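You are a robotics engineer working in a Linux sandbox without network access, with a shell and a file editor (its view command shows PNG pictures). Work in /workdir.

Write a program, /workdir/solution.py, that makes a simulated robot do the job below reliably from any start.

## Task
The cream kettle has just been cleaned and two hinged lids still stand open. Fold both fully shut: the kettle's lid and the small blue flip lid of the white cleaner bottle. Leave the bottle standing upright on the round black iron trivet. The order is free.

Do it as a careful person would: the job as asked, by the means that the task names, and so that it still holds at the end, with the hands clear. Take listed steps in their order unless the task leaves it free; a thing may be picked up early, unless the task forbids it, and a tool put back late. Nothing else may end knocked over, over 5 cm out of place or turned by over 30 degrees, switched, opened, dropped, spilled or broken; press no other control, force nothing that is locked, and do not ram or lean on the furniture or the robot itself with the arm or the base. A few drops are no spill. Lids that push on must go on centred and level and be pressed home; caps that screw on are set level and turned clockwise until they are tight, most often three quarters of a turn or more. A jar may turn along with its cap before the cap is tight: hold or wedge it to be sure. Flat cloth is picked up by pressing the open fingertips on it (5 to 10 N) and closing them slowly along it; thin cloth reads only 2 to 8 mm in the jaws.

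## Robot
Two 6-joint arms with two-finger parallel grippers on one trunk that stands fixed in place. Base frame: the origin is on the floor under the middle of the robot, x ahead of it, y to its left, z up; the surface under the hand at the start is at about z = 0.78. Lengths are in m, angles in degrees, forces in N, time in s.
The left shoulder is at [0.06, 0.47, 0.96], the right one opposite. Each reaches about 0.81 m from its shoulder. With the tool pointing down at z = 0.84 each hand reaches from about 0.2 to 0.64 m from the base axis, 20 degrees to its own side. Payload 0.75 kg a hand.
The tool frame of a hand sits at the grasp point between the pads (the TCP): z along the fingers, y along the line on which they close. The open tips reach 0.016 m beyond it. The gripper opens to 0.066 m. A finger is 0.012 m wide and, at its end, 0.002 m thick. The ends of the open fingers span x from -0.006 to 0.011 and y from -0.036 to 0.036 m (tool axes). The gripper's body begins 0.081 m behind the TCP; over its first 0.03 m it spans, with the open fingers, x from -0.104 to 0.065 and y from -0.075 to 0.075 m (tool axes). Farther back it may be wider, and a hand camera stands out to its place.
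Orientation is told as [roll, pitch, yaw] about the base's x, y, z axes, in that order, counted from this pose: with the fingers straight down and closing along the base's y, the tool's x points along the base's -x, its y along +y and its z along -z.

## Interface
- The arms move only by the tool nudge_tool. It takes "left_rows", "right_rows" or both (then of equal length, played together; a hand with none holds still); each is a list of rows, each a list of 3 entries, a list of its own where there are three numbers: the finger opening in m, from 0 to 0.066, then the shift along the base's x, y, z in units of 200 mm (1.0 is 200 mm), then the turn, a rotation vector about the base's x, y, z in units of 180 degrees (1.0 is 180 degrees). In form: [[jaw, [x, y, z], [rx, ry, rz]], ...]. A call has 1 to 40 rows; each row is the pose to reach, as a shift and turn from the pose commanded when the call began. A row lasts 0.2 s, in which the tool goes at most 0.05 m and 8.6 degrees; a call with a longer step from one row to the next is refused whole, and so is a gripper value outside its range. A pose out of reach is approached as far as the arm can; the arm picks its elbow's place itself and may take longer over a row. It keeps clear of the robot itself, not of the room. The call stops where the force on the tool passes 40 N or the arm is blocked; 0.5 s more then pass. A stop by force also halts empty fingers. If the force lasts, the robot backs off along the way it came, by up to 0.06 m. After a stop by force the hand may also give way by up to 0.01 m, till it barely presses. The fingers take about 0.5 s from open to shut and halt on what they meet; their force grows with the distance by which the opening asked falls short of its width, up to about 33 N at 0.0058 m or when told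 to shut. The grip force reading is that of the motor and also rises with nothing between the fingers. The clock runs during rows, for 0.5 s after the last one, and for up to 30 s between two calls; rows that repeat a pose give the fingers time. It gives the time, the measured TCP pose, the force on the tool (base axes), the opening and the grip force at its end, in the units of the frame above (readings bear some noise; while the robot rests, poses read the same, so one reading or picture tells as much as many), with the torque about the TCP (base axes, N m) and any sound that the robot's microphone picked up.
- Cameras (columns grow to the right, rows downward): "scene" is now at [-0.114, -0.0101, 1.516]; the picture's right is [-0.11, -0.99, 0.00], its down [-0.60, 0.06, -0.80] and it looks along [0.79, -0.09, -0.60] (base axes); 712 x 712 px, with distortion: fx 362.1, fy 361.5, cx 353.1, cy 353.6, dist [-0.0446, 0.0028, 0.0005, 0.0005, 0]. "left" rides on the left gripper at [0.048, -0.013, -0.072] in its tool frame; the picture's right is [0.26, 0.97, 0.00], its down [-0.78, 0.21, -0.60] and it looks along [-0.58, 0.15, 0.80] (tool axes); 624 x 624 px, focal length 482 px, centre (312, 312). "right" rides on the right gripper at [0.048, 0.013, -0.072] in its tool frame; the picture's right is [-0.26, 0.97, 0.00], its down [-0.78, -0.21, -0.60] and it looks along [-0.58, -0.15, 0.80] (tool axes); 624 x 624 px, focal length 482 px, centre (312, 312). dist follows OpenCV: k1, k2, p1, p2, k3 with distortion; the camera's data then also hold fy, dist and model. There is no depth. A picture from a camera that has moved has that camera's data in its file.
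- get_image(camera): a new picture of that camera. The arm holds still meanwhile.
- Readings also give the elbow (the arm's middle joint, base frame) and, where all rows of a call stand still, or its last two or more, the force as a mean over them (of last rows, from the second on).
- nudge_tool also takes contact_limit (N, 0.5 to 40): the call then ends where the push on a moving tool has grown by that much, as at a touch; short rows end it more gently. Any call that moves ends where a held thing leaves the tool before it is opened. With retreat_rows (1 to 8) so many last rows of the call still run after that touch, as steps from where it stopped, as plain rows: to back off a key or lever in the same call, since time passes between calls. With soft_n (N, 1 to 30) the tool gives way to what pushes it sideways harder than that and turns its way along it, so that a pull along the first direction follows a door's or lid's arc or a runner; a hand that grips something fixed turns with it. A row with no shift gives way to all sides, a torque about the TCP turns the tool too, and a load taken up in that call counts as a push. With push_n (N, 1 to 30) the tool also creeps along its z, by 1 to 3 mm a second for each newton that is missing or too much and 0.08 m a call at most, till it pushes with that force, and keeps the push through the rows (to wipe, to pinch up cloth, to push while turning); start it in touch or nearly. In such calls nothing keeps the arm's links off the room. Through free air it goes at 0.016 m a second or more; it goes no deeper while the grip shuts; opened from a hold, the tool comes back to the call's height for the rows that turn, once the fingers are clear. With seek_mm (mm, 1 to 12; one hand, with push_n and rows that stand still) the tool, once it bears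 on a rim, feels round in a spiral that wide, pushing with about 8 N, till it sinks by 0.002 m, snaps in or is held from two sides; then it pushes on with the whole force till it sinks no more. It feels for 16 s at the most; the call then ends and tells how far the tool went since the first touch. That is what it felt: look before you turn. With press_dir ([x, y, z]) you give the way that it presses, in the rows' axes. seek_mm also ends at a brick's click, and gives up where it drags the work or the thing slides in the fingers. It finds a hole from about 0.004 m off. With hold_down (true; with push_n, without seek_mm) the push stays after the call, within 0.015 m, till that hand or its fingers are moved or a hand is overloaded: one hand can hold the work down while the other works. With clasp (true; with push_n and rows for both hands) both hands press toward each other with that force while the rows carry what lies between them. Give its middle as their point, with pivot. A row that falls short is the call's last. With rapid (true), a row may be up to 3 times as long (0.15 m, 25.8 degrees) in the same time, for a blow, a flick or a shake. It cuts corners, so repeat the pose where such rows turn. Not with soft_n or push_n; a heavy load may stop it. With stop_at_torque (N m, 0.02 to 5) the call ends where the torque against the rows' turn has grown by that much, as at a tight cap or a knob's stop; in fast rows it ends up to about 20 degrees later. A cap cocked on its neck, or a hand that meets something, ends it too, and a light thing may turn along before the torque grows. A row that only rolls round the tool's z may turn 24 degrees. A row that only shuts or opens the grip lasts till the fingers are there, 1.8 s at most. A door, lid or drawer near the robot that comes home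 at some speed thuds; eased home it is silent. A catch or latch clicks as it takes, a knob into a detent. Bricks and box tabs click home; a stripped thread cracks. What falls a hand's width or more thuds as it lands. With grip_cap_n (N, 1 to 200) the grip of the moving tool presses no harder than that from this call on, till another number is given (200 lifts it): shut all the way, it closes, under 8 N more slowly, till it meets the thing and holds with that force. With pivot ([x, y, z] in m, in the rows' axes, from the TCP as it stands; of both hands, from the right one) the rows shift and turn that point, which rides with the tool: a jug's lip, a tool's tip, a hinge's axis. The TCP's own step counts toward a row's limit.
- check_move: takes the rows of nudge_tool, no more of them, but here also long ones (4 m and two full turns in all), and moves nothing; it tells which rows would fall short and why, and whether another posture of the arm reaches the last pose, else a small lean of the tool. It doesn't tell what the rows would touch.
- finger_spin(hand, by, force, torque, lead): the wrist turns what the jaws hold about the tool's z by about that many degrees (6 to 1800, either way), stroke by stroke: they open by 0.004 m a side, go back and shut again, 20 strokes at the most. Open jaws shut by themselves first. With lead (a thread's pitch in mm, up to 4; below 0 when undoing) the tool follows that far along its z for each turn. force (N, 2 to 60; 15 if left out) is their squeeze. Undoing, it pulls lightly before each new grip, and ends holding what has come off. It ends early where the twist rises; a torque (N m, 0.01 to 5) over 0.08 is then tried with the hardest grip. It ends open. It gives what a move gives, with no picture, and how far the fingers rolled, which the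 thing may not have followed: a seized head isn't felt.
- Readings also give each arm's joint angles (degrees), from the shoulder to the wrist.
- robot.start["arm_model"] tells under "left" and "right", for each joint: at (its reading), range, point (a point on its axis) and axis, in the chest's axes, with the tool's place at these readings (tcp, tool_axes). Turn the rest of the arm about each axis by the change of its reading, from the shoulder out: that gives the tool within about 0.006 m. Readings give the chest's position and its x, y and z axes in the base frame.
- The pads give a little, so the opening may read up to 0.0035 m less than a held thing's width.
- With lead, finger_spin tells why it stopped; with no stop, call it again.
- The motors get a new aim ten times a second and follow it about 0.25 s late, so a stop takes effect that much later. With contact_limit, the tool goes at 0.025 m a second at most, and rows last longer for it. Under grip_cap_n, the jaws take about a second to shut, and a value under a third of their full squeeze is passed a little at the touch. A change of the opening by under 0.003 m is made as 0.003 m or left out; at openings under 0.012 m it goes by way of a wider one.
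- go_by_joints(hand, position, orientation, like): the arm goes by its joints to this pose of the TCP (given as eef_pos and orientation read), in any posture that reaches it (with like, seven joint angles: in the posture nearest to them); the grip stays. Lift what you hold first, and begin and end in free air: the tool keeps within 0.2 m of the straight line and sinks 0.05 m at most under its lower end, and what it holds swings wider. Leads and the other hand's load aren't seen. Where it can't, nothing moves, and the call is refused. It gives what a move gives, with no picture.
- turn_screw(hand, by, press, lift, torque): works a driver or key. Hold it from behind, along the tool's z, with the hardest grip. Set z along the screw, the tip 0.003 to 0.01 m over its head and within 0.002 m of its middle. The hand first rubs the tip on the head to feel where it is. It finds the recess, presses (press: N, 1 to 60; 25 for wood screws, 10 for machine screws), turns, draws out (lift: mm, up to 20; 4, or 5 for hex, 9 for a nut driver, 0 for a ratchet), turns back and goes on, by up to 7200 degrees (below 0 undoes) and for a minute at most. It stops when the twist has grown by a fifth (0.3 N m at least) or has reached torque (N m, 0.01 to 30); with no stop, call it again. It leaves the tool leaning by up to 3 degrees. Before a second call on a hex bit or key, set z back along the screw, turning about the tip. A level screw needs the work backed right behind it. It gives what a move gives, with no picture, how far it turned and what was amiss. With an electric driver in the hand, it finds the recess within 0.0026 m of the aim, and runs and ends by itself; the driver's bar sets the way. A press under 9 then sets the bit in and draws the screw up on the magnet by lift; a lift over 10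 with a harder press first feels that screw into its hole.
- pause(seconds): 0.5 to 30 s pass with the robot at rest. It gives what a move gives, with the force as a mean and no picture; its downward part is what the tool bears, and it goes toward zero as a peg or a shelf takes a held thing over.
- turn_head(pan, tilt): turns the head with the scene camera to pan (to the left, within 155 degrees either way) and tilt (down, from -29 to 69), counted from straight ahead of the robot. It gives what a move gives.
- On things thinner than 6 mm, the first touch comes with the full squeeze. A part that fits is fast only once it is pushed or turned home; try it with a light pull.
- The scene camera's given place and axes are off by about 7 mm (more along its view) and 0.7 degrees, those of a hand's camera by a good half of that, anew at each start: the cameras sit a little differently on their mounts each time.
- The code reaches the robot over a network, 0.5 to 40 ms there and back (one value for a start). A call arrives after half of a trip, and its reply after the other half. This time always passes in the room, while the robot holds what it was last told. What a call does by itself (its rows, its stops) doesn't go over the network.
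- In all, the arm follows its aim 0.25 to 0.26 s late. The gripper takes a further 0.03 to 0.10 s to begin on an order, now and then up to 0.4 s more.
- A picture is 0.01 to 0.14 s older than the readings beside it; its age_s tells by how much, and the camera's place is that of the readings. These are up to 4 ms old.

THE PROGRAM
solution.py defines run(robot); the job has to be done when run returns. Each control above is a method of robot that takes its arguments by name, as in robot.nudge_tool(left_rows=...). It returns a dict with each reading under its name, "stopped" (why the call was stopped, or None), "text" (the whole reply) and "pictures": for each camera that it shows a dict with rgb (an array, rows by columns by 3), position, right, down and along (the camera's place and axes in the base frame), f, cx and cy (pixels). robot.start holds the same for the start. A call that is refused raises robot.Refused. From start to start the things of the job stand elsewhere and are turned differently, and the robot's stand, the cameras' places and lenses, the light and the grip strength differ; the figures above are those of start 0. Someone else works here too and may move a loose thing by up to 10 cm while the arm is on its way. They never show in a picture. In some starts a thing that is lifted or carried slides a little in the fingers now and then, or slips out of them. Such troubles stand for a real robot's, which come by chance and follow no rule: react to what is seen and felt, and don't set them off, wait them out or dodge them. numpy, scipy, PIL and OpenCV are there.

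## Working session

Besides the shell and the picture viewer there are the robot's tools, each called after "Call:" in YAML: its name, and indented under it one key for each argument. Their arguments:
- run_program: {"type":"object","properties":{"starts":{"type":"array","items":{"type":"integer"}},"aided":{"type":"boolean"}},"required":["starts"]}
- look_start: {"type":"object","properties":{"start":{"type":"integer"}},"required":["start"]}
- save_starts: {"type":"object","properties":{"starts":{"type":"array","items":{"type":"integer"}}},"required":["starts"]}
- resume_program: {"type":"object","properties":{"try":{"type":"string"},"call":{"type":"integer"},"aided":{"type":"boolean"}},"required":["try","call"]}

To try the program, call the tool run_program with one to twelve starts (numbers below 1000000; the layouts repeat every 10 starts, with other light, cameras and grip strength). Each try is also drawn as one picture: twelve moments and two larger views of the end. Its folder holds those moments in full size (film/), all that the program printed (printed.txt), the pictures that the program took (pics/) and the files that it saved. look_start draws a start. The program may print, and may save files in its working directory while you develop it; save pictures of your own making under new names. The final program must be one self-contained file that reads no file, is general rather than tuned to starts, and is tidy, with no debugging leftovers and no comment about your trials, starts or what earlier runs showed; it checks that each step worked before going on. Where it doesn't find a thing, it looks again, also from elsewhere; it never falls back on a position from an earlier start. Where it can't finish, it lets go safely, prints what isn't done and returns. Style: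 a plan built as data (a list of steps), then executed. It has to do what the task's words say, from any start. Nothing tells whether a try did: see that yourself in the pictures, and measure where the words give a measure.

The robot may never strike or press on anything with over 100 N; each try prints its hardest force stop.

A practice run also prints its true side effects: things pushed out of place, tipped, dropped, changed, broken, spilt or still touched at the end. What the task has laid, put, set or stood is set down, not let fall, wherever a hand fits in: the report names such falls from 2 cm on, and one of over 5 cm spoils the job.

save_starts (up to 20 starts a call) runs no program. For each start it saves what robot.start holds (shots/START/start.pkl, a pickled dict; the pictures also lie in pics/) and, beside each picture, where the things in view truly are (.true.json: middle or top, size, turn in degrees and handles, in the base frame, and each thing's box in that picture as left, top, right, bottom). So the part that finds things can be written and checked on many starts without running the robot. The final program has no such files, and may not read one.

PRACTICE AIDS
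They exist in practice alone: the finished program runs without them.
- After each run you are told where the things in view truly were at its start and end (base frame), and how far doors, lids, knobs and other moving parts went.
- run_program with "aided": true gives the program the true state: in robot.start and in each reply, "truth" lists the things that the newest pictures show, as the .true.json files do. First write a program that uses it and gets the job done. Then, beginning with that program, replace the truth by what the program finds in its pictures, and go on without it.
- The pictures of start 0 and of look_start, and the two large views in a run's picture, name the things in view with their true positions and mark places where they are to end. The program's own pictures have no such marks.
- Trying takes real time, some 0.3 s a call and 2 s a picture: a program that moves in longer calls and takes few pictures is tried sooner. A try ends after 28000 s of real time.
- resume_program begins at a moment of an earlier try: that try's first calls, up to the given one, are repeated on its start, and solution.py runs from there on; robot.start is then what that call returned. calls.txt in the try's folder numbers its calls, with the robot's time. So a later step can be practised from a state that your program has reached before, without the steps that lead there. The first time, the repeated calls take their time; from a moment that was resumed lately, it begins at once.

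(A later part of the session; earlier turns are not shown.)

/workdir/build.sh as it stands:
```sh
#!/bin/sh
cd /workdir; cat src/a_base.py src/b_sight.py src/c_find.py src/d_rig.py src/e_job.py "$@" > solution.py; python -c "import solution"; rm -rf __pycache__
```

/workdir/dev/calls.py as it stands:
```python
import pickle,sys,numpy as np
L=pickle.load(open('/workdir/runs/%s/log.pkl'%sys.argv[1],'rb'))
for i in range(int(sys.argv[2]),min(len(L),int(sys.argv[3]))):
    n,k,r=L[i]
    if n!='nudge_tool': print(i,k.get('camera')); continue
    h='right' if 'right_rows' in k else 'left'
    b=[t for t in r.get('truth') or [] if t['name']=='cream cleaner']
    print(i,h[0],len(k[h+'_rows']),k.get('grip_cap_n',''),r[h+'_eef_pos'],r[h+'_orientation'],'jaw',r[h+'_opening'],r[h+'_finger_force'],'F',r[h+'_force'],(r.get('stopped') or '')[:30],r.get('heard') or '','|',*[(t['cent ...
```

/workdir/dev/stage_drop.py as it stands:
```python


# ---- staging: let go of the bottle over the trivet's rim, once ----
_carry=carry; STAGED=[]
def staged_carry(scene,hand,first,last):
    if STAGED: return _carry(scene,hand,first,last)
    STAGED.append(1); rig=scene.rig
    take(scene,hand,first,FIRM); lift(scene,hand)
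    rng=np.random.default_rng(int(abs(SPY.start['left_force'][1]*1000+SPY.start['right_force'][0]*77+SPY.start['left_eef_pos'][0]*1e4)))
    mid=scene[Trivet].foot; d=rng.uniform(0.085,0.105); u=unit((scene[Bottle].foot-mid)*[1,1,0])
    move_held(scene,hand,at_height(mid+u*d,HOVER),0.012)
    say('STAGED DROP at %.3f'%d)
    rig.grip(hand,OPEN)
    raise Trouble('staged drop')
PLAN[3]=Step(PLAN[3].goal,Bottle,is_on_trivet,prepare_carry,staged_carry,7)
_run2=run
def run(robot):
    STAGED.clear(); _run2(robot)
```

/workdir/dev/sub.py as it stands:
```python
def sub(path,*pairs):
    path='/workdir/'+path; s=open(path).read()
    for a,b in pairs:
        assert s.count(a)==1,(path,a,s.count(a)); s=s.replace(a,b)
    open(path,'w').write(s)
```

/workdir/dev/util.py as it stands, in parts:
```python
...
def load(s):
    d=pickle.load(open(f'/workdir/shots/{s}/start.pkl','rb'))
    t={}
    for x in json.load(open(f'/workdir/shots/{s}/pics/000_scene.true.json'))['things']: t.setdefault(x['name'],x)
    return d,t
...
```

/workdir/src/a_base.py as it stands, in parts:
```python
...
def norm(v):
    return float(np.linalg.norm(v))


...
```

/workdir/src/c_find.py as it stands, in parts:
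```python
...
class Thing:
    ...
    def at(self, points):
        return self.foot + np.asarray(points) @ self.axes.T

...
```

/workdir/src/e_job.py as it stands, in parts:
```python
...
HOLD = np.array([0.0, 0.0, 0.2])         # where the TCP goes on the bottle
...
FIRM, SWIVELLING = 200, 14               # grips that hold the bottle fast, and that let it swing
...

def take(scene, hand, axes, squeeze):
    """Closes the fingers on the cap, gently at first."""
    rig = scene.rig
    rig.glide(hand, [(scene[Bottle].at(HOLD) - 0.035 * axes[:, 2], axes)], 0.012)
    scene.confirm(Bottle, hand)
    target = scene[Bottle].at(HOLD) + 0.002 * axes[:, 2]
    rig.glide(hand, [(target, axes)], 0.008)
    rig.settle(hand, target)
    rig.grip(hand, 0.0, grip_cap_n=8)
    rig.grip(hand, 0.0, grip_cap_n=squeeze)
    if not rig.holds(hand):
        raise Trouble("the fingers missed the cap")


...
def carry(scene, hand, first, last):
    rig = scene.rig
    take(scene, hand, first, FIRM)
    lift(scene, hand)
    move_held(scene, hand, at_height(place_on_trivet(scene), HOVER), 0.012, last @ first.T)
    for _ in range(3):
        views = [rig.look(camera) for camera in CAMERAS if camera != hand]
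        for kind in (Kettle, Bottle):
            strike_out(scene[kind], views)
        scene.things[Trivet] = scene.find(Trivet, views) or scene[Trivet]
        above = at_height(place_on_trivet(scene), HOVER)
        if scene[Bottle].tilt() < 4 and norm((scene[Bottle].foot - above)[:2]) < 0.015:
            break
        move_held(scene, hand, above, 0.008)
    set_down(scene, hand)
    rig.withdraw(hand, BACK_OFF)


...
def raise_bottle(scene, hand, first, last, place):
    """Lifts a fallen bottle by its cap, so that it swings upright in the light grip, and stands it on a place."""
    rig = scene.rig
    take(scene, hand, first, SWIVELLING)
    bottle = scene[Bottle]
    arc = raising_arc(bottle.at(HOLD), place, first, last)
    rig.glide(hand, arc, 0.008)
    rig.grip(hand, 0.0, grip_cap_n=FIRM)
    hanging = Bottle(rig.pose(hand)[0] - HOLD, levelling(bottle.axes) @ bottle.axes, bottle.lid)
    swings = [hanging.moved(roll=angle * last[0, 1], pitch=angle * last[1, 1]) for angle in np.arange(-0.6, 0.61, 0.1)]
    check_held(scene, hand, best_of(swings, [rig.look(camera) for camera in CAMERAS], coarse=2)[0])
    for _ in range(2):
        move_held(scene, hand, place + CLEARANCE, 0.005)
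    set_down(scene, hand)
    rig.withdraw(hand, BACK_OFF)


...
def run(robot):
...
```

Call:
run_program:
  starts: [40,41,42,43,44,45]
  aided: true

```text
start 40: the program ran to its end; ended at 307 s after 122 calls; force stops 0; side effects: none; picture: runs/015_start40/film.png
truly, at the start (base frame, m): kettle lid middle [0.471, 0.177, 1.036], turned to 82.0 degrees (shut 0.0, open 82.0); cream cleaner flip lid middle [0.5, -0.196, 1.002], turned to 120.0 degrees (shut 0.0, open 150.0); cream cleaner middle [0.482, -0.224, 0.883], turned -33.0 degrees; trivet top [0.47, 0.02, 0.798], turned -90.0 degrees; wooden spatula middle [0.33, 0.65, 0.786], turned -90.0 degrees
truly, at the end (base frame, m): kettle lid middle [0.471, 0.227, 0.979], turned to -0.0 degrees (shut 0.0, open 82.0); cream cleaner flip lid middle [0.47, 0.009, 1.008], turned to -0.0 degrees (shut 0.0, open 150.0); cream cleaner middle [0.47, 0.009, 0.901], turned 6.0 degrees; trivet top [0.47, 0.02, 0.798], turned -90.0 degrees
truly, parts that move: kettle lid turns from 0 (shut) to 82 (open) degrees: 82 at the start, -0 to 82 on the way, -0 at the end; cream cleaner flip lid turns from 0 (shut) to 150 (open) degrees: 120 at the start, -0 to 120 on the way, -0 at the end; kettle switch turns from 0 (shut) to 14 (open) degrees: 0 at the start, 0 to 0 on the way, 0 at the end; hob minus key slides from 0 (shut) to 2 (open) mm: -0 at the start, -0 to -0 on the way, -0 at the end; hob plus key slides from 0 (shut) to 2 (open) mm: -0 at the start, -0 to -0 on the way, -0 at the end; hob power key slides from 0 (shut) to 2 (open) mm: -0 at the start, -0 to -0 on the way, -0 at the end; mixer speed knob turns from 0 (shut) to 135 (open) degrees: 0 at the start, 0 to 0 on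 the way, 0 at the end
Setback in seeing that the bottle stands on the trivet: staged drop.
Setback in seeing that the bottle is upright: the right hand was stopped: stopped in row 32 (right hand): the held thing left the tool; the commanded pose is now the measured one.
The job is done.

start 41: the program ran to its end; ended at 296 s after 130 calls; force stops 0; side effects: none; picture: runs/015_start41/film.png
truly, at the start (base frame, m): kettle lid middle [0.471, 0.127, 1.036], turned to 82.0 degrees (shut 0.0, open 82.0); cream cleaner flip lid middle [0.286, -0.23, 1.002], turned to 120.0 degrees (shut 0.0, open 150.0); cream cleaner middle [0.319, -0.227, 0.883], turned 94.0 degrees; trivet top [0.47, -0.03, 0.798], turned -90.0 degrees; wooden spatula middle [0.33, 0.6, 0.786], turned -90.0 degrees; trivet middle [0.47, -0.03, 0.789], turned -90.0 degrees
truly, at the end (base frame, m): kettle lid middle [0.471, 0.177, 0.979], turned to -0.0 degrees (shut 0.0, open 82.0); cream cleaner flip lid middle [0.472, -0.035, 1.008], turned to -0.0 degrees (shut 0.0, open 150.0); cream cleaner middle [0.472, -0.035, 0.901], turned 104.0 degrees; trivet top [0.47, -0.03, 0.798], turned -90.0 degrees
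truly, parts that move: kettle lid turns from 0 (shut) to 82 (open) degrees: 82 at the start, -0 to 82 on the way, -0 at the end; cream cleaner flip lid turns from 0 (shut) to 150 (open) degrees: 120 at the start, -0 to 120 on the way, -0 at the end; kettle switch turns from 0 (shut) to 14 (open) degrees: 0 at the start, 0 to 0 on the way, 0 at the end; hob minus key slides from 0 (shut) to 2 (open) mm: -0 at the start, -0 to -0 on the way, -0 at the end; hob plus key slides from 0 (shut) to 2 (open) mm: -0 at the start, -0 to -0 on the way, -0 at the end; hob power key slides from 0 (shut) to 2 (open) mm: -0 at the start, -0 to -0 on the way, -0 at the end
Setback in seeing that the bottle stands on the trivet: staged drop.
Setback in seeing that the bottle stands on the trivet: the right hand was stopped: stopped in row 4 (right hand): the held thing left the tool; the commanded pose is now the measured one.
The job is done.

start 42: the program ran to its end; ended at 251 s after 108 calls; force stops 0; side effects: none; picture: runs/015_start42/film.png
truly, at the start (base frame, m): kettle lid middle [0.471, 0.077, 1.036], turned to 82.0 degrees (shut 0.0, open 82.0); cream cleaner flip lid middle [0.466, -0.327, 1.002], turned to 120.0 degrees (shut 0.0, open 150.0); cream cleaner middle [0.482, -0.297, 0.883], turned 152.0 degrees; trivet top [0.456, -0.131, 0.798], turned 6.0 degrees; wooden spatula middle [0.33, 0.55, 0.786], turned -90.0 degrees; trivet middle [0.456, -0.131, 0.789], turned 6.0 degrees
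truly, at the end (base frame, m): kettle lid middle [0.471, 0.126, 0.979], turned to -0.0 degrees (shut 0.0, open 82.0); cream cleaner flip lid middle [0.456, -0.131, 1.008], turned to -0.0 degrees (shut 0.0, open 150.0); cream cleaner middle [0.455, -0.131, 0.901], turned 159.0 degrees; trivet top [0.456, -0.131, 0.798], turned 6.0 degrees
truly, parts that move: kettle lid turns from 0 (shut) to 82 (open) degrees: 82 at the start, -0 to 82 on the way, -0 at the end; cream cleaner flip lid turns from 0 (shut) to 150 (open) degrees: 120 at the start, -0 to 120 on the way, -0 at the end; kettle switch turns from 0 (shut) to 14 (open) degrees: 0 at the start, 0 to 0 on the way, 0 at the end; hob minus key slides from 0 (shut) to 2 (open) mm: -0 at the start, -0 to -0 on the way, -0 at the end; hob power key slides from 0 (shut) to 2 (open) mm: -0 at the start, -0 to -0 on the way, -0 at the end; hob plus key slides from 0 (shut) to 2 (open) mm: -0 at the start, -0 to -0 on the way, -0 at the end
Setback in seeing that the bottle stands on the trivet: staged drop.
The job is done.

start 43: the program ran to its end; ended at 424 s after 175 calls; force stops 0; side effects: none; picture: runs/015_start43/film.png
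truly, at the start (base frame, m): kettle lid middle [0.471, 0.177, 1.036], turned to 82.0 degrees (shut 0.0, open 82.0); cream cleaner flip lid middle [0.427, -0.172, 1.002], turned to 120.0 degrees (shut 0.0, open 150.0); cream cleaner middle [0.455, -0.191, 0.883], turned 55.0 degrees; trivet top [0.47, 0.02, 0.798], turned -90.0 degrees; kettle switch middle [0.373, 0.174, 0.802], turned to 0.0 degrees (shut 0.0, open 14.0); kettle middle [0.47, 0.198, 0.878], turned -90.0 degrees; trivet middle [0.47, 0.02, 0.789], turned -90.0 degrees
truly, at the end (base frame, m): kettle lid middle [0.471, 0.226, 0.979], turned to -0.0 degrees (shut 0.0, open 82.0); cream cleaner flip lid middle [0.466, 0.006, 1.008], turned to -0.0 degrees (shut 0.0, open 150.0); cream cleaner middle [0.466, 0.006, 0.901], turned 54.0 degrees; trivet top [0.47, 0.02, 0.798], turned -90.0 degrees
truly, parts that move: kettle lid turns from 0 (shut) to 82 (open) degrees: 82 at the start, -0 to 82 on the way, -0 at the end; cream cleaner flip lid turns from 0 (shut) to 150 (open) degrees: 120 at the start, -0 to 120 on the way, -0 at the end; kettle switch turns from 0 (shut) to 14 (open) degrees: 0 at the start, 0 to 0 on the way, 0 at the end; hob minus key slides from 0 (shut) to 2 (open) mm: -0 at the start, -0 to -0 on the way, -0 at the end; hob plus key slides from 0 (shut) to 2 (open) mm: -0 at the start, -0 to -0 on the way, -0 at the end; hob power key slides from 0 (shut) to 2 (open) mm: -0 at the start, -0 to -0 on the way, -0 at the end; mixer speed knob turns from 0 (shut) to 135 (open) degrees: 0 at the start, 0 to 0 on the way, 0 at the end
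Setback in seeing that the bottle stands on the trivet: staged drop.
Setback in seeing that the bottle is upright: the right hand was stopped: stopped in row 31 (right hand): the held thing left the tool; the commanded pose is now the measured one.
Setback in seeing that the bottle is upright: the right hand was stopped: stopped in row 28 (right hand): the held thing left the tool; the commanded pose is now the measured one.
The job is done.

start 44: the program ran to its end; ended at 357 s after 143 calls; force stops 0; side effects: none; picture: runs/015_start44/film.png
truly, at the start (base frame, m): kettle lid middle [0.521, 0.127, 1.036], turned to 82.0 degrees (shut 0.0, open 82.0); cream cleaner flip lid middle [0.394, -0.186, 1.002], turned to 120.0 degrees (shut 0.0, open 150.0); cream cleaner middle [0.366, -0.204, 0.883], turned -57.0 degrees; trivet top [0.52, -0.03, 0.798], turned -90.0 degrees; wooden spatula middle [0.38, 0.6, 0.786], turned -90.0 degrees
truly, at the end (base frame, m): kettle lid middle [0.521, 0.177, 0.979], turned to -0.0 degrees (shut 0.0, open 82.0); cream cleaner flip lid middle [0.516, -0.039, 1.008], turned to -0.0 degrees (shut 0.0, open 150.0); cream cleaner middle [0.516, -0.039, 0.901], turned -66.0 degrees; trivet top [0.52, -0.03, 0.798], turned -90.0 degrees
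truly, parts that move: kettle lid turns from 0 (shut) to 82 (open) degrees: 82 at the start, -0 to 82 on the way, -0 at the end; cream cleaner flip lid turns from 0 (shut) to 150 (open) degrees: 120 at the start, -0 to 120 on the way, -0 at the end; kettle switch turns from 0 (shut) to 14 (open) degrees: 0 at the start, 0 to 0 on the way, 0 at the end; hob minus key slides from 0 (shut) to 2 (open) mm: -0 at the start, -0 to -0 on the way, -0 at the end; hob plus key slides from 0 (shut) to 2 (open) mm: -0 at the start, -0 to -0 on the way, -0 at the end; hob power key slides from 0 (shut) to 2 (open) mm: -0 at the start, -0 to -0 on the way, -0 at the end
Setback in seeing that the bottle stands on the trivet: staged drop.
Setback in seeing that the bottle is upright: the right hand was stopped: stopped in row 40 (right hand): the held thing left the tool; the commanded pose is now the measured one.
The job is done.

start 45: the program ran to its end; ended at 458 s after 175 calls; force stops 0; side effects: none; picture: runs/015_start45/film.png
truly, at the start (base frame, m): kettle lid middle [0.471, 0.177, 1.036], turned to 82.0 degrees (shut 0.0, open 82.0); cream cleaner flip lid middle [0.488, -0.168, 1.002], turned to 120.0 degrees (shut 0.0, open 150.0); cream cleaner middle [0.475, -0.137, 0.883], turned -157.0 degrees; trivet top [0.47, 0.02, 0.798], turned -90.0 degrees; wooden spatula middle [0.33, 0.65, 0.786], turned -90.0 degrees; trivet middle [0.47, 0.02, 0.789], turned -90.0 degrees
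truly, at the end (base frame, m): kettle lid middle [0.471, 0.226, 0.979], turned to -0.0 degrees (shut 0.0, open 82.0); cream cleaner flip lid middle [0.463, 0.016, 1.008], turned to -0.0 degrees (shut 0.0, open 150.0); cream cleaner middle [0.463, 0.016, 0.901], turned -155.0 degrees; trivet top [0.47, 0.02, 0.798], turned -90.0 degrees
truly, parts that move: kettle lid turns from 0 (shut) to 82 (open) degrees: 82 at the start, -0 to 82 on the way, -0 at the end; cream cleaner flip lid turns from 0 (shut) to 150 (open) degrees: 120 at the start, -0 to 120 on the way, -0 at the end; kettle switch turns from 0 (shut) to 14 (open) degrees: 0 at the start, 0 to 0 on the way, 0 at the end; hob minus key slides from 0 (shut) to 2 (open) mm: -0 at the start, -0 to -0 on the way, -0 at the end; hob plus key slides from 0 (shut) to 2 (open) mm: -0 at the start, -0 to -0 on the way, -0 at the end; hob power key slides from 0 (shut) to 2 (open) mm: -0 at the start, -0 to -0 on the way, -0 at the end; mixer speed knob turns from 0 (shut) to 135 (open) degrees: 0 at the start, 0 to 0 on the way, 0 at the end
Setback in seeing that the bottle stands on the trivet: staged drop.
Setback in seeing that the bottle is upright: the right hand was stopped: stopped in row 28 (right hand): the held thing left the tool; the commanded pose is now the measured one.
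Setback in seeing that the bottle is upright: the right hand was stopped: stopped in row 28 (right hand): the held thing left the tool; the commanded pose is now the measured one.
Setback in seeing that the bottle is upright: the right hand was stopped: stopped in row 27 (right hand): the held thing left the tool; the commanded pose is now the measured one.
Setback in seeing that the bottle is upright: the right hand was stopped: stopped in row 33 (right hand): the held thing left the tool; the commanded pose is now the measured one.
The job is done.
```

```bash
cd /workdir/dev; python - <<'E'
import pickle,numpy as np,glob,subprocess
for f in sorted(glob.glob('/workdir/runs/015_*/log.pkl')):
    L=pickle.load(open(f,'rb')); run=f.split('/')[3]
    for i,(n,k,r) in enumerate(L):
        if r.get('stopped'):
            print(run); print(subprocess.run(['python','calls.py',run,str(i-1),str(i+2)],capture_output=True,text=True).stdout)
E
```

```text
015_start40
87 r 4 14 [0.4395, -0.315, 0.7958] [0.4, -3.5, -87.5] jaw 0.0358 13.3 F [1.4, 1.0, 8.1]   | ([0.448, -0.218, 0.803], -5.0, 90)
88 r 40  [0.4503, -0.1955, 0.9709] [1.4, 18.6, -89.8] jaw 0.0 21.8 F [-5.7, -2.3, -2.9] stopped in row 32 (right hand)  | ([0.451, -0.142, 0.884], 0.0, 7)
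89 r 9  [0.4487, -0.2281, 1.0466] [0.9, 18.3, -91.1] jaw 0.0 22.5 F [0.8, 0.9, -8.1]   | ([0.452, -0.132, 0.883], 0.0, 1)

015_start41
93 scene
94 r 8  [0.4489, -0.0675, 1.0361] [-3.0, -53.2, 50.2] jaw 0.0 24.1 F [3.1, 1.3, 0.0] stopped in row 4 (right hand):  | ([0.442, -0.092, 0.901], 101.0, 3)
95 r 9  [0.4002, -0.116, 1.0819] [-3.0, -52.4, 50.4] jaw 0.0 23.9 F [7.1, 8.5, -1.9]   | ([0.438, -0.093, 0.901], 101.0, 0)

015_start43
88 r 4 14 [0.5336, -0.3159, 0.8017] [0.0, -0.4, -81.0] jaw 0.0363 13.0 F [6.9, 2.6, 0.4]   | ([0.516, -0.219, 0.803], 10.0, 90)
89 r 40  [0.5139, -0.2017, 0.9754] [-0.4, 39.6, -81.3] jaw 0.0 26.1 F [2.9, 0.9, -0.5] stopped in row 31 (right hand)  | ([0.501, -0.146, 0.884], 17.0, 13)
90 r 9  [0.5213, -0.256, 1.0359] [-1.1, 39.5, -82.0] jaw 0.0 26.1 F [0.8, 1.0, -8.3]   | ([0.524, -0.235, 0.803], 15.0, 90)

015_start43
104 r 4 14 [0.5466, -0.3277, 0.7985] [-0.1, -0.3, -75.7] jaw 0.0358 12.8 F [-2.5, -1.0, 5.9]   | ([0.523, -0.235, 0.803], 14.0, 90)
105 r 40  [0.5235, -0.2344, 0.9653] [-1.3, 37.3, -76.5] jaw 0.0103 12.0 F [4.9, 0.7, 1.6] stopped in row 28 (right hand)  | ([0.506, -0.172, 0.883], 16.0, 20)
106 r 9  [0.5294, -0.256, 0.9917] [-2.1, 37.3, -77.1] jaw 0.0 0.9 F [10.9, 1.2, 3.1] stopped in row 4 (right hand):  | ([0.51, -0.192, 0.884], 16.0, 16)

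015_start43
105 r 40  [0.5235, -0.2344, 0.9653] [-1.3, 37.3, -76.5] jaw 0.0103 12.0 F [4.9, 0.7, 1.6] stopped in row 28 (right hand)  | ([0.506, -0.172, 0.883], 16.0, 20)
106 r 9  [0.5294, -0.256, 0.9917] [-2.1, 37.3, -77.1] jaw 0.0 0.9 F [10.9, 1.2, 3.1] stopped in row 4 (right hand):  | ([0.51, -0.192, 0.884], 16.0, 16)
107 r 25  [0.1974, -0.3288, 1.2385] [-3.7, -11.5, 59.2] jaw 0.066 0.0 F [7.4, 5.3, 11.5]   | ([0.535, -0.281, 0.803], 16.0, 90)

015_start44
90 r 4 14 [0.225, -0.2432, 0.7961] [0.6, -25.0, -156.5] jaw 0.0362 12.9 F [-0.2, 0.2, 4.9]   | ([0.316, -0.207, 0.803], -68.0, 90)
91 r 40  [0.3977, -0.1767, 0.9955] [1.6, -0.8, -157.2] jaw 0.012 12.7 F [5.0, 3.5, 4.4] stopped in row 40 (right hand)  | ([0.41, -0.172, 0.884], -69.0, 9)
92 r 9  [0.3978, -0.1766, 1.0418] [1.8, -1.0, -157.4] jaw 0.0 20.9 F [11.6, 10.7, 7.8] stopped in row 7 (right hand):  | ([0.395, -0.179, 0.883], -68.0, 1)

015_start44
91 r 40  [0.3977, -0.1767, 0.9955] [1.6, -0.8, -157.2] jaw 0.012 12.7 F [5.0, 3.5, 4.4] stopped in row 40 (right hand)  | ([0.41, -0.172, 0.884], -69.0, 9)
92 r 9  [0.3978, -0.1766, 1.0418] [1.8, -1.0, -157.4] jaw 0.0 20.9 F [11.6, 10.7, 7.8] stopped in row 7 (right hand):  | ([0.395, -0.179, 0.883], -68.0, 1)
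93 r 23  [0.1989, -0.3303, 1.2382] [-4.0, -11.7, 61.0] jaw 0.066 0.0 F [5.9, 6.2, 12.5]   | ([0.396, -0.179, 0.883], -68.0, 0)

015_start45
87 r 4 14 [0.5044, -0.3139, 0.7955] [1.7, -0.9, -83.7] jaw 0.0356 12.7 F [-4.9, -1.7, 7.6]   | ([0.501, -0.22, 0.803], -178.0, 90)
88 r 40  [0.4997, -0.2224, 0.9603] [3.0, 36.4, -83.5] jaw 0.0036 0.5 F [-5.4, -0.4, -1.6] stopped in row 28 (right hand)  | ([0.495, -0.155, 0.882], -175.0, 22)
89 r 9  [0.5021, -0.273, 1.0228] [2.3, 36.7, -84.1] jaw 0.0 25.8 F [0.4, 0.6, -8.5]   | ([0.503, -0.229, 0.803], -174.0, 90)

015_start45
103 r 4 14 [0.5112, -0.3201, 0.7956] [1.5, -0.6, -80.1] jaw 0.0353 12.9 F [-4.6, -1.4, 6.1]   | ([0.502, -0.229, 0.803], -174.0, 90)
104 r 40  [0.5024, -0.2338, 0.9601] [3.3, 36.2, -79.6] jaw 0.0043 0.1 F [-1.0, 0.7, 0.5] stopped in row 28 (right hand)  | ([0.492, -0.168, 0.882], -172.0, 22)
105 r 9  [0.5085, -0.2857, 1.023] [2.5, 36.2, -80.2] jaw 0.0 26.5 F [0.2, 1.2, -8.6]   | ([0.505, -0.24, 0.803], -170.0, 90)

015_start45
119 r 4 14 [0.5184, -0.3336, 0.7961] [1.6, -0.6, -76.8] jaw 0.0356 12.8 F [2.6, 1.7, 5.3]   | ([0.503, -0.24, 0.803], -171.0, 90)
120 r 40  [0.5039, -0.2448, 0.9585] [3.2, 35.7, -76.3] jaw 0.0076 0.1 F [11.0, 0.5, 3.1] stopped in row 27 (right hand)  | ([0.491, -0.18, 0.882], -169.0, 23)
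121 r 9  [0.5116, -0.2952, 1.023] [2.4, 35.9, -77.0] jaw 0.0 26.2 F [-0.2, 1.3, -8.9]   | ([0.499, -0.257, 0.803], -171.0, 90)

015_start45
136 r 4 14 [0.5118, -0.3485, 0.7999] [1.6, -0.6, -78.1] jaw 0.036 13.8 F [-5.1, -2.6, -0.4]   | ([0.499, -0.257, 0.803], -172.0, 90)
137 r 40  [0.4928, -0.2214, 0.9797] [2.5, 22.3, -78.3] jaw 0.0022 0.1 F [-9.5, -3.3, -4.4] stopped in row 33 (right hand)  | ([0.481, -0.163, 0.884], -170.0, 4)
138 r 9  [0.4986, -0.2538, 1.0535] [2.2, 22.2, -78.6] jaw 0.0 25.7 F [-0.5, 1.5, -7.8]   | ([0.483, -0.17, 0.883], -170.0, 1)
```

```bash
cd /workdir/dev; python calls.py 015_start41 66 96; grep -n "" ../runs/015_start41/notes.txt | sed -n 17,30p | cut -c1-200
```

```text
66 r 8  [0.3161, -0.2252, 1.0009] [-0.8, -29.5, 47.6] jaw 0.0385 30.7 F [2.2, 1.7, -17.5]   | ([0.316, -0.231, 0.904], 89.0, 1)
67 r 4  [0.3189, -0.223, 1.0121] [-1.1, -32.3, 47.7] jaw 0.0385 30.4 F [2.5, 2.7, -17.6]   | ([0.322, -0.225, 0.915], 89.0, 3)
68 right
69 scene
70 r 15  [0.4148, -0.0953, 1.0176] [-1.1, -31.1, 47.9] jaw 0.0385 30.4 F [-12.6, -15.0, -12.4]   | ([0.416, -0.098, 0.92], 89.0, 2)
71 right
72 scene
73 r 4  [0.4159, -0.0925, 1.023] [-0.8, -31.7, 47.7] jaw 0.066 0.1 F [-7.9, -8.4, -6.5]   | ([0.421, -0.101, 0.901], 91.0, 0)
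74 r 9  [0.3864, -0.1211, 1.0997] [-0.9, -32.3, 48.3] jaw 0.066 0.0 F [1.2, -0.9, -8.3]   | ([0.421, -0.101, 0.901], 91.0, 0)
75 r 13  [0.2003, -0.3285, 1.2395] [-3.5, -13.8, 65.2] jaw 0.066 0.0 F [0.1, 3.2, -8.4]   | ([0.421, -0.101, 0.901], 91.0, 0)
76 scene
77 left
78 right
79 r 15  [0.373, -0.1461, 1.0548] [-3.6, -51.3, 50.7] jaw 0.066 0.1 F [1.8, -0.4, 7.2]   | ([0.421, -0.101, 0.901], 91.0, 0)
80 right
81 scene
82 r 6  [0.4026, -0.1205, 1.0211] [-3.9, -51.4, 50.9] jaw 0.066 0.2 F [-9.0, -10.2, -2.5]   | ([0.421, -0.101, 0.901], 91.0, 0)
83 right
84 scene
85 r 6  [0.4233, -0.1003, 0.9996] [-3.8, -51.4, 50.5] jaw 0.066 0.1 F [-8.5, -11.8, -0.4]   | ([0.421, -0.101, 0.901], 91.0, 0)
86 r 4 8 [0.424, -0.0983, 1.001] [-3.6, -52.1, 50.7] jaw 0.0365 8.3 F [-0.8, -2.1, 4.1]   | ([0.42, -0.1, 0.901], 91.0, 0)
87 r 4 8 [0.4241, -0.0983, 1.0009] [-3.5, -52.1, 50.5] jaw 0.0365 8.6 F [-5.1, -7.1, -0.5]   | ([0.42, -0.1, 0.901], 91.0, 0)
88 r 4 200 [0.4242, -0.0987, 1.0009] [-3.2, -51.8, 50.0] jaw 0.036 30.1 F [-5.0, -7.7, 1.1]   | ([0.42, -0.101, 0.901], 90.0, 0)
89 r 4 200 [0.4242, -0.0987, 1.0009] [-3.2, -51.8, 50.0] jaw 0.036 30.7 F [-5.8, -6.2, -0.7]   | ([0.42, -0.101, 0.901], 90.0, 0)
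90 r 5  [0.4209, -0.1006, 1.0007] [-3.3, -49.4, 50.5] jaw 0.036 30.2 F [0.8, -0.4, -15.3]   | ([0.418, -0.104, 0.901], 91.0, 0)
91 r 5  [0.4251, -0.0975, 1.0153] [-2.7, -51.6, 49.3] jaw 0.036 30.8 F [1.6, 2.0, -17.7]   | ([0.423, -0.097, 0.915], 90.0, 2)
92 right
93 scene
94 r 8  [0.4489, -0.0675, 1.0361] [-3.0, -53.2, 50.2] jaw 0.0 24.1 F [3.1, 1.3, 0.0] stopped in row 4 (right hand):  | ([0.442, -0.092, 0.901], 101.0, 3)
95 r 9  [0.4002, -0.116, 1.0819] [-3.0, -52.4, 50.4] jaw 0.0 23.9 F [7.1, 8.5, -1.9]   | ([0.438, -0.093, 0.901], 101.0, 0)
17:[60] close 0.5mm bottle [ 0.3193 -0.2238  0.78  ] yaw 6 tilt 0.0 lid 0 | centre err [0. 3. 0.] true yaw 4.0 tilt 0 lid -0.0 edges 0.61 of 0.23 jaw 0.0660
18:[69] close 5.8mm bottle [ 0.3239 -0.2195  0.8101] yaw 7 tilt 1.2 lid 0 | centre err [ 0.  3. -2.] true yaw -1.0 tilt 3 lid -0.0 edges 0.59 of 0.16 jaw 0.0385
19:[72] close 3.3mm bottle [ 0.4189 -0.0938  0.8155] yaw -3 tilt 1.6 lid 0 | centre err [ 0.  3. -2.] true yaw -1.0 tilt 2 lid -0.0 edges 0.76 of 0.15 jaw 0.0385
20:[72] STAGED DROP at 0.088
21:[78] find 3 bottle [ 0.4214 -0.097   0.798 ] yaw 2 tilt 0.0 lid 0 | centre err [0. 4. 0.] true yaw 1.0 tilt 0 lid -0.0 edges 0.58 of 0.56 3.3s
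22:[78] STEP the bottle stands on the trivet right [ 46. -10. 117.   1.  21.  -5.] lean 50  0.0s
23:[81] close 1.0mm bottle [ 0.4224 -0.097   0.798 ] yaw -7 tilt 0.0 lid 0 | centre err [1. 4. 0.] true yaw 1.0 tilt 0 lid -0.0 edges 0.61 of 0.30 jaw 0.0660
24:[84] close 0.6mm bottle [ 0.4218 -0.0969  0.798 ] yaw -8 tilt 0.0 lid 0 | centre err [1. 4. 0.] true yaw 1.0 tilt 0 lid -0.0 edges 0.61 of 0.21 jaw 0.0660
25:[93] close 1.7mm bottle [ 0.4271 -0.0908  0.8116] yaw -3 tilt 1.6 lid 0 | centre err [ 1.  4. -1.] true yaw 0.0 tilt 2 lid 0.1 edges 0.83 of 0.13 jaw 0.0360
26:[94] stopped in row 4 (right hand): the held thing left the tool; the commanded pose is now the measured one
27:[99] find 3 bottle [ 0.4385 -0.0892  0.798 ] yaw 13 tilt 0.0 lid 0 | centre err [1. 4. 0.] true yaw 11.0 tilt 0 lid -0.0 edges 0.58 of 0.56 3.9s
28:[99] STEP the bottle stands on the trivet right [ 45.  -7. 113.   1.  22.  -5.] lean 50  0.0s
29:[102] close 0.7mm bottle [ 0.4391 -0.0889  0.798 ] yaw -0 tilt 0.0 lid 0 | centre err [1. 4. 0.] true yaw 11.0 tilt 0 lid -0.0 edges 0.60 of 0.30 jaw 0.0660
30:[105] close 0.8mm bottle [ 0.4383 -0.0891  0.798 ] yaw 2 tilt 0.0 lid 0 | centre err [0. 4. 0.] true yaw 11.0 tilt 0 lid -0.0 edges 0.63 of 0.20 jaw 0.0660
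```

```bash
cd /workdir; python - <<'E'
exec(open('dev/sub.py').read())
sub('src/e_job.py',
('''def take(scene, hand, axes, squeeze):
    """Closes the fingers on the cap, gently at first."""
''','''def take(scene, hand, axes, depth, squeeze):
    """Closes the fingers on the cap, gently at first, with the TCP by depth beyond its middle."""
'''),
('scene[Bottle].at(HOLD) + 0.002 * axes','scene[Bottle].at(HOLD) + depth * axes'),
('take(scene, hand, first, FIRM)','take(scene, hand, first, 0.002, FIRM)'),
('''    take(scene, hand, first, SWIVELLING)
''','''    take(scene, hand, first, -0.008, SWIVELLING)     # the bottle's shoulders have to swing past the fingertips
'''))
sub('dev/stage_drop.py',('first,FIRM);','first,0.002,FIRM);'))
E
cat dev/spy.py dev/stage_drop.py > /tmp/tail.py; ./build.sh /tmp/tail.py
cd dev; python - <<'E'
import pickle,numpy as np,glob
for f in sorted(glob.glob('/workdir/runs/*/log.pkl')):
    L=pickle.load(open(f,'rb')); last={}
    for i,(n,k,r) in enumerate(L):
        if k.get('grip_cap_n'): last.pop('cream cleaner',None); stop=True
        for t in r.get('truth') or []:
            if 'lid' in t['name']: continue
            key=(t['name'],'centre' in t); c=np.array(t.get('centre',t.get('top')))
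            held=any(L[j][1].get('grip_cap_n') for j in range(i+1))
            if key in last and np.linalg.norm(c-last[key])>0.012 and not (held and 'cleaner' in t['name']): print(f[14:25],i,t['name'],last[key],c)
            last[key]=c
E
```

```text
Traceback (most recent call last):
  File "<stdin>", line 5, in <module>
AttributeError: 'str' object has no attribute 'get'
```

Call:
run_program:
  starts: [40,43,44,45,47,48]
  aided: true

```text
start 40: the program ran to its end; ended at 334 s after 140 calls; force stops 0; side effects: none; picture: runs/016_start40/film.png
truly, at the start (base frame, m): kettle lid middle [0.471, 0.177, 1.036], turned to 82.0 degrees (shut 0.0, open 82.0); cream cleaner flip lid middle [0.5, -0.196, 1.002], turned to 120.0 degrees (shut 0.0, open 150.0); cream cleaner middle [0.482, -0.224, 0.883], turned -33.0 degrees; trivet top [0.47, 0.02, 0.798], turned -90.0 degrees; wooden spatula middle [0.33, 0.65, 0.786], turned -90.0 degrees
truly, at the end (base frame, m): kettle lid middle [0.471, 0.227, 0.979], turned to -0.0 degrees (shut 0.0, open 82.0); cream cleaner flip lid middle [0.47, 0.007, 1.008], turned to -0.0 degrees (shut 0.0, open 150.0); cream cleaner middle [0.47, 0.007, 0.901], turned 9.0 degrees; trivet top [0.47, 0.02, 0.798], turned -90.0 degrees
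truly, parts that move: kettle lid turns from 0 (shut) to 82 (open) degrees: 82 at the start, -0 to 82 on the way, -0 at the end; cream cleaner flip lid turns from 0 (shut) to 150 (open) degrees: 120 at the start, -0 to 120 on the way, -0 at the end; kettle switch turns from 0 (shut) to 14 (open) degrees: 0 at the start, 0 to 0 on the way, 0 at the end; hob minus key slides from 0 (shut) to 2 (open) mm: -0 at the start, -0 to -0 on the way, -0 at the end; hob plus key slides from 0 (shut) to 2 (open) mm: -0 at the start, -0 to -0 on the way, -0 at the end; hob power key slides from 0 (shut) to 2 (open) mm: -0 at the start, -0 to -0 on the way, -0 at the end; mixer speed knob turns from 0 (shut) to 135 (open) degrees: 0 at the start, 0 to 0 on the way, 0 at the end
Setback in seeing that the bottle stands on the trivet: staged drop.
The job is done.

start 43: the program ran to its end; ended at 329 s after 141 calls; force stops 0; side effects: none; picture: runs/016_start43/film.png
truly, at the start (base frame, m): kettle lid middle [0.471, 0.177, 1.036], turned to 82.0 degrees (shut 0.0, open 82.0); cream cleaner flip lid middle [0.427, -0.172, 1.002], turned to 120.0 degrees (shut 0.0, open 150.0); cream cleaner middle [0.455, -0.191, 0.883], turned 55.0 degrees; trivet top [0.47, 0.02, 0.798], turned -90.0 degrees; kettle switch middle [0.373, 0.174, 0.802], turned to 0.0 degrees (shut 0.0, open 14.0); kettle middle [0.47, 0.198, 0.878], turned -90.0 degrees; trivet middle [0.47, 0.02, 0.789], turned -90.0 degrees
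truly, at the end (base frame, m): kettle lid middle [0.471, 0.226, 0.979], turned to -0.0 degrees (shut 0.0, open 82.0); cream cleaner flip lid middle [0.472, 0.01, 1.008], turned to -0.0 degrees (shut 0.0, open 150.0); cream cleaner middle [0.472, 0.01, 0.901], turned 10.0 degrees; trivet top [0.47, 0.02, 0.798], turned -90.0 degrees
truly, parts that move: kettle lid turns from 0 (shut) to 82 (open) degrees: 82 at the start, -0 to 82 on the way, -0 at the end; cream cleaner flip lid turns from 0 (shut) to 150 (open) degrees: 120 at the start, -0 to 120 on the way, -0 at the end; kettle switch turns from 0 (shut) to 14 (open) degrees: 0 at the start, 0 to 0 on the way, 0 at the end; hob minus key slides from 0 (shut) to 2 (open) mm: -0 at the start, -0 to -0 on the way, -0 at the end; hob plus key slides from 0 (shut) to 2 (open) mm: -0 at the start, -0 to -0 on the way, -0 at the end; hob power key slides from 0 (shut) to 2 (open) mm: -0 at the start, -0 to -0 on the way, -0 at the end; mixer speed knob turns from 0 (shut) to 135 (open) degrees: 0 at the start, 0 to 0 on the way, 0 at the end
Setback in seeing that the bottle stands on the trivet: staged drop.
The job is done.

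start 44: the program ran to its end; ended at 332 s after 144 calls; force stops 0; side effects: none; picture: runs/016_start44/film.png
truly, at the start (base frame, m): kettle lid middle [0.521, 0.127, 1.036], turned to 82.0 degrees (shut 0.0, open 82.0); cream cleaner flip lid middle [0.394, -0.186, 1.002], turned to 120.0 degrees (shut 0.0, open 150.0); cream cleaner middle [0.366, -0.204, 0.883], turned -57.0 degrees; trivet top [0.52, -0.03, 0.798], turned -90.0 degrees; wooden spatula middle [0.38, 0.6, 0.786], turned -90.0 degrees
truly, at the end (base frame, m): kettle lid middle [0.521, 0.177, 0.979], turned to -0.0 degrees (shut 0.0, open 82.0); cream cleaner flip lid middle [0.512, -0.04, 1.008], turned to -0.0 degrees (shut 0.0, open 150.0); cream cleaner middle [0.512, -0.04, 0.901], turned -35.0 degrees; trivet top [0.52, -0.03, 0.798], turned -90.0 degrees
truly, parts that move: kettle lid turns from 0 (shut) to 82 (open) degrees: 82 at the start, -0 to 82 on the way, -0 at the end; cream cleaner flip lid turns from 0 (shut) to 150 (open) degrees: 120 at the start, -0 to 120 on the way, -0 at the end; kettle switch turns from 0 (shut) to 14 (open) degrees: 0 at the start, 0 to 0 on the way, 0 at the end; hob minus key slides from 0 (shut) to 2 (open) mm: -0 at the start, -0 to -0 on the way, -0 at the end; hob plus key slides from 0 (shut) to 2 (open) mm: -0 at the start, -0 to -0 on the way, -0 at the end; hob power key slides from 0 (shut) to 2 (open) mm: -0 at the start, -0 to -0 on the way, -0 at the end
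Setback in seeing that the bottle stands on the trivet: staged drop.
The job is done.

start 45: the program ran to its end; ended at 331 s after 144 calls; force stops 0; side effects: none; picture: runs/016_start45/film.png
truly, at the start (base frame, m): kettle lid middle [0.471, 0.177, 1.036], turned to 82.0 degrees (shut 0.0, open 82.0); cream cleaner flip lid middle [0.488, -0.168, 1.002], turned to 120.0 degrees (shut 0.0, open 150.0); cream cleaner middle [0.475, -0.137, 0.883], turned -157.0 degrees; trivet top [0.47, 0.02, 0.798], turned -90.0 degrees; wooden spatula middle [0.33, 0.65, 0.786], turned -90.0 degrees; trivet middle [0.47, 0.02, 0.789], turned -90.0 degrees
truly, at the end (base frame, m): kettle lid middle [0.471, 0.226, 0.979], turned to -0.0 degrees (shut 0.0, open 82.0); cream cleaner flip lid middle [0.468, 0.011, 1.008], turned to -0.0 degrees (shut 0.0, open 150.0); cream cleaner middle [0.467, 0.01, 0.901], turned 173.0 degrees; trivet top [0.47, 0.02, 0.798], turned -90.0 degrees
truly, parts that move: kettle lid turns from 0 (shut) to 82 (open) degrees: 82 at the start, -0 to 82 on the way, -0 at the end; cream cleaner flip lid turns from 0 (shut) to 150 (open) degrees: 120 at the start, -0 to 120 on the way, -0 at the end; kettle switch turns from 0 (shut) to 14 (open) degrees: 0 at the start, 0 to 0 on the way, 0 at the end; hob minus key slides from 0 (shut) to 2 (open) mm: -0 at the start, -0 to -0 on the way, -0 at the end; hob plus key slides from 0 (shut) to 2 (open) mm: -0 at the start, -0 to -0 on the way, -0 at the end; hob power key slides from 0 (shut) to 2 (open) mm: -0 at the start, -0 to -0 on the way, -0 at the end; mixer speed knob turns from 0 (shut) to 135 (open) degrees: 0 at the start, 0 to 0 on the way, 0 at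 the end
Setback in seeing that the bottle stands on the trivet: staged drop.
The job is done.

start 47: the program ran to its end; ended at 344 s after 146 calls; force stops 0; side effects: turner was pushed out of place; picture: runs/016_start47/film.png
truly, at the start (base frame, m): kettle lid middle [0.471, 0.077, 1.036], turned to 82.0 degrees (shut 0.0, open 82.0); cream cleaner flip lid middle [0.408, -0.263, 1.002], turned to 120.0 degrees (shut 0.0, open 150.0); cream cleaner middle [0.441, -0.268, 0.883], turned 82.0 degrees; trivet top [0.47, -0.08, 0.798], turned -90.0 degrees; wooden spatula middle [0.33, 0.55, 0.786], turned -90.0 degrees; trivet middle [0.47, -0.08, 0.789], turned -90.0 degrees
truly, at the end (base frame, m): kettle lid middle [0.471, 0.127, 0.979], turned to -0.0 degrees (shut 0.0, open 82.0); cream cleaner flip lid middle [0.468, -0.087, 1.008], turned to -0.0 degrees (shut 0.0, open 150.0); cream cleaner middle [0.468, -0.088, 0.901], turned 166.0 degrees; trivet top [0.47, -0.08, 0.798], turned -90.0 degrees
truly, parts that move: kettle lid turns from 0 (shut) to 82 (open) degrees: 82 at the start, -0 to 82 on the way, -0 at the end; cream cleaner flip lid turns from 0 (shut) to 150 (open) degrees: 120 at the start, -0 to 120 on the way, -0 at the end; kettle switch turns from 0 (shut) to 14 (open) degrees: 0 at the start, 0 to 0 on the way, 0 at the end; hob power key slides from 0 (shut) to 2 (open) mm: -0 at the start, -0 to -0 on the way, -0 at the end; hob plus key slides from 0 (shut) to 2 (open) mm: -0 at the start, -0 to -0 on the way, -0 at the end; hob minus key slides from 0 (shut) to 2 (open) mm: -0 at the start, -0 to -0 on the way, -0 at the end
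Setback in seeing that the bottle stands on the trivet: staged drop.
The job is done.

start 48: the program ran to its end; ended at 453 s after 204 calls; force stops 2, the hardest at 40 N; side effects: none; picture: runs/016_start48/film.png
truly, at the start (base frame, m): kettle lid middle [0.521, 0.177, 1.036], turned to 82.0 degrees (shut 0.0, open 82.0); cream cleaner flip lid middle [0.468, -0.151, 1.002], turned to 120.0 degrees (shut 0.0, open 150.0); cream cleaner middle [0.5, -0.16, 0.883], turned 74.0 degrees; trivet top [0.52, 0.02, 0.798], turned -90.0 degrees; wooden spatula middle [0.38, 0.65, 0.786], turned -90.0 degrees
truly, at the end (base frame, m): kettle lid middle [0.521, 0.226, 0.979], turned to -0.0 degrees (shut 0.0, open 82.0); cream cleaner flip lid middle [0.519, 0.009, 1.008], turned to -0.0 degrees (shut 0.0, open 150.0); cream cleaner middle [0.518, 0.009, 0.901], turned 86.0 degrees; trivet top [0.52, 0.02, 0.798], turned -90.0 degrees
truly, parts that move: kettle lid turns from 0 (shut) to 82 (open) degrees: 82 at the start, -0 to 82 on the way, -0 at the end; cream cleaner flip lid turns from 0 (shut) to 150 (open) degrees: 120 at the start, -0 to 120 on the way, -0 at the end; kettle switch turns from 0 (shut) to 14 (open) degrees: 0 at the start, 0 to 0 on the way, 0 at the end; hob minus key slides from 0 (shut) to 2 (open) mm: -0 at the start, -0 to -0 on the way, -0 at the end; hob plus key slides from 0 (shut) to 2 (open) mm: -0 at the start, -0 to -0 on the way, -0 at the end; hob power key slides from 0 (shut) to 2 (open) mm: -0 at the start, -0 to -0 on the way, -0 at the end; mixer speed knob turns from 0 (shut) to 135 (open) degrees: 0 at the start, 0 to 0 on the way, 0 at the end
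Setback in seeing that the bottle stands on the trivet: staged drop.
Setback in seeing that the bottle is upright: the right hand was stopped: stopped in row 3 (right hand): the force on the tool passed its limit at 40 N (the readings are from after the stop); the commanded pose is now the measured one.
Setback in seeing that the bottle stands on the trivet: the right hand was stopped: stopped in row 3 (right hand): the force on the tool passed its limit at 40 N (the readings are from after the stop); the commanded pose is now the measured one.
The job is done.
```

```bash
cd /workdir; ls; ls runs | tail -20; wc -l src/*.py; cat build.sh
```

```text
build.sh
dev
m0.png
m1.png
m2.png
pics
runs
shots
solution.py
src
start0
013_start40
013_start41
013_start42
013_start43
014_start40
014_start41
014_start42
014_start43
015_start40
015_start41
015_start42
015_start43
015_start44
015_start45
016_start40
016_start43
016_start44
016_start45
016_start47
016_start48
  212 src/a_base.py
  209 src/b_sight.py
  244 src/c_find.py
  165 src/d_rig.py
  468 src/e_job.py
 1298 total
#!/bin/sh
cd /workdir; cat src/a_base.py src/b_sight.py src/c_find.py src/d_rig.py src/e_job.py "$@" > solution.py; python -c "import solution"; rm -rf __pycache__
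```

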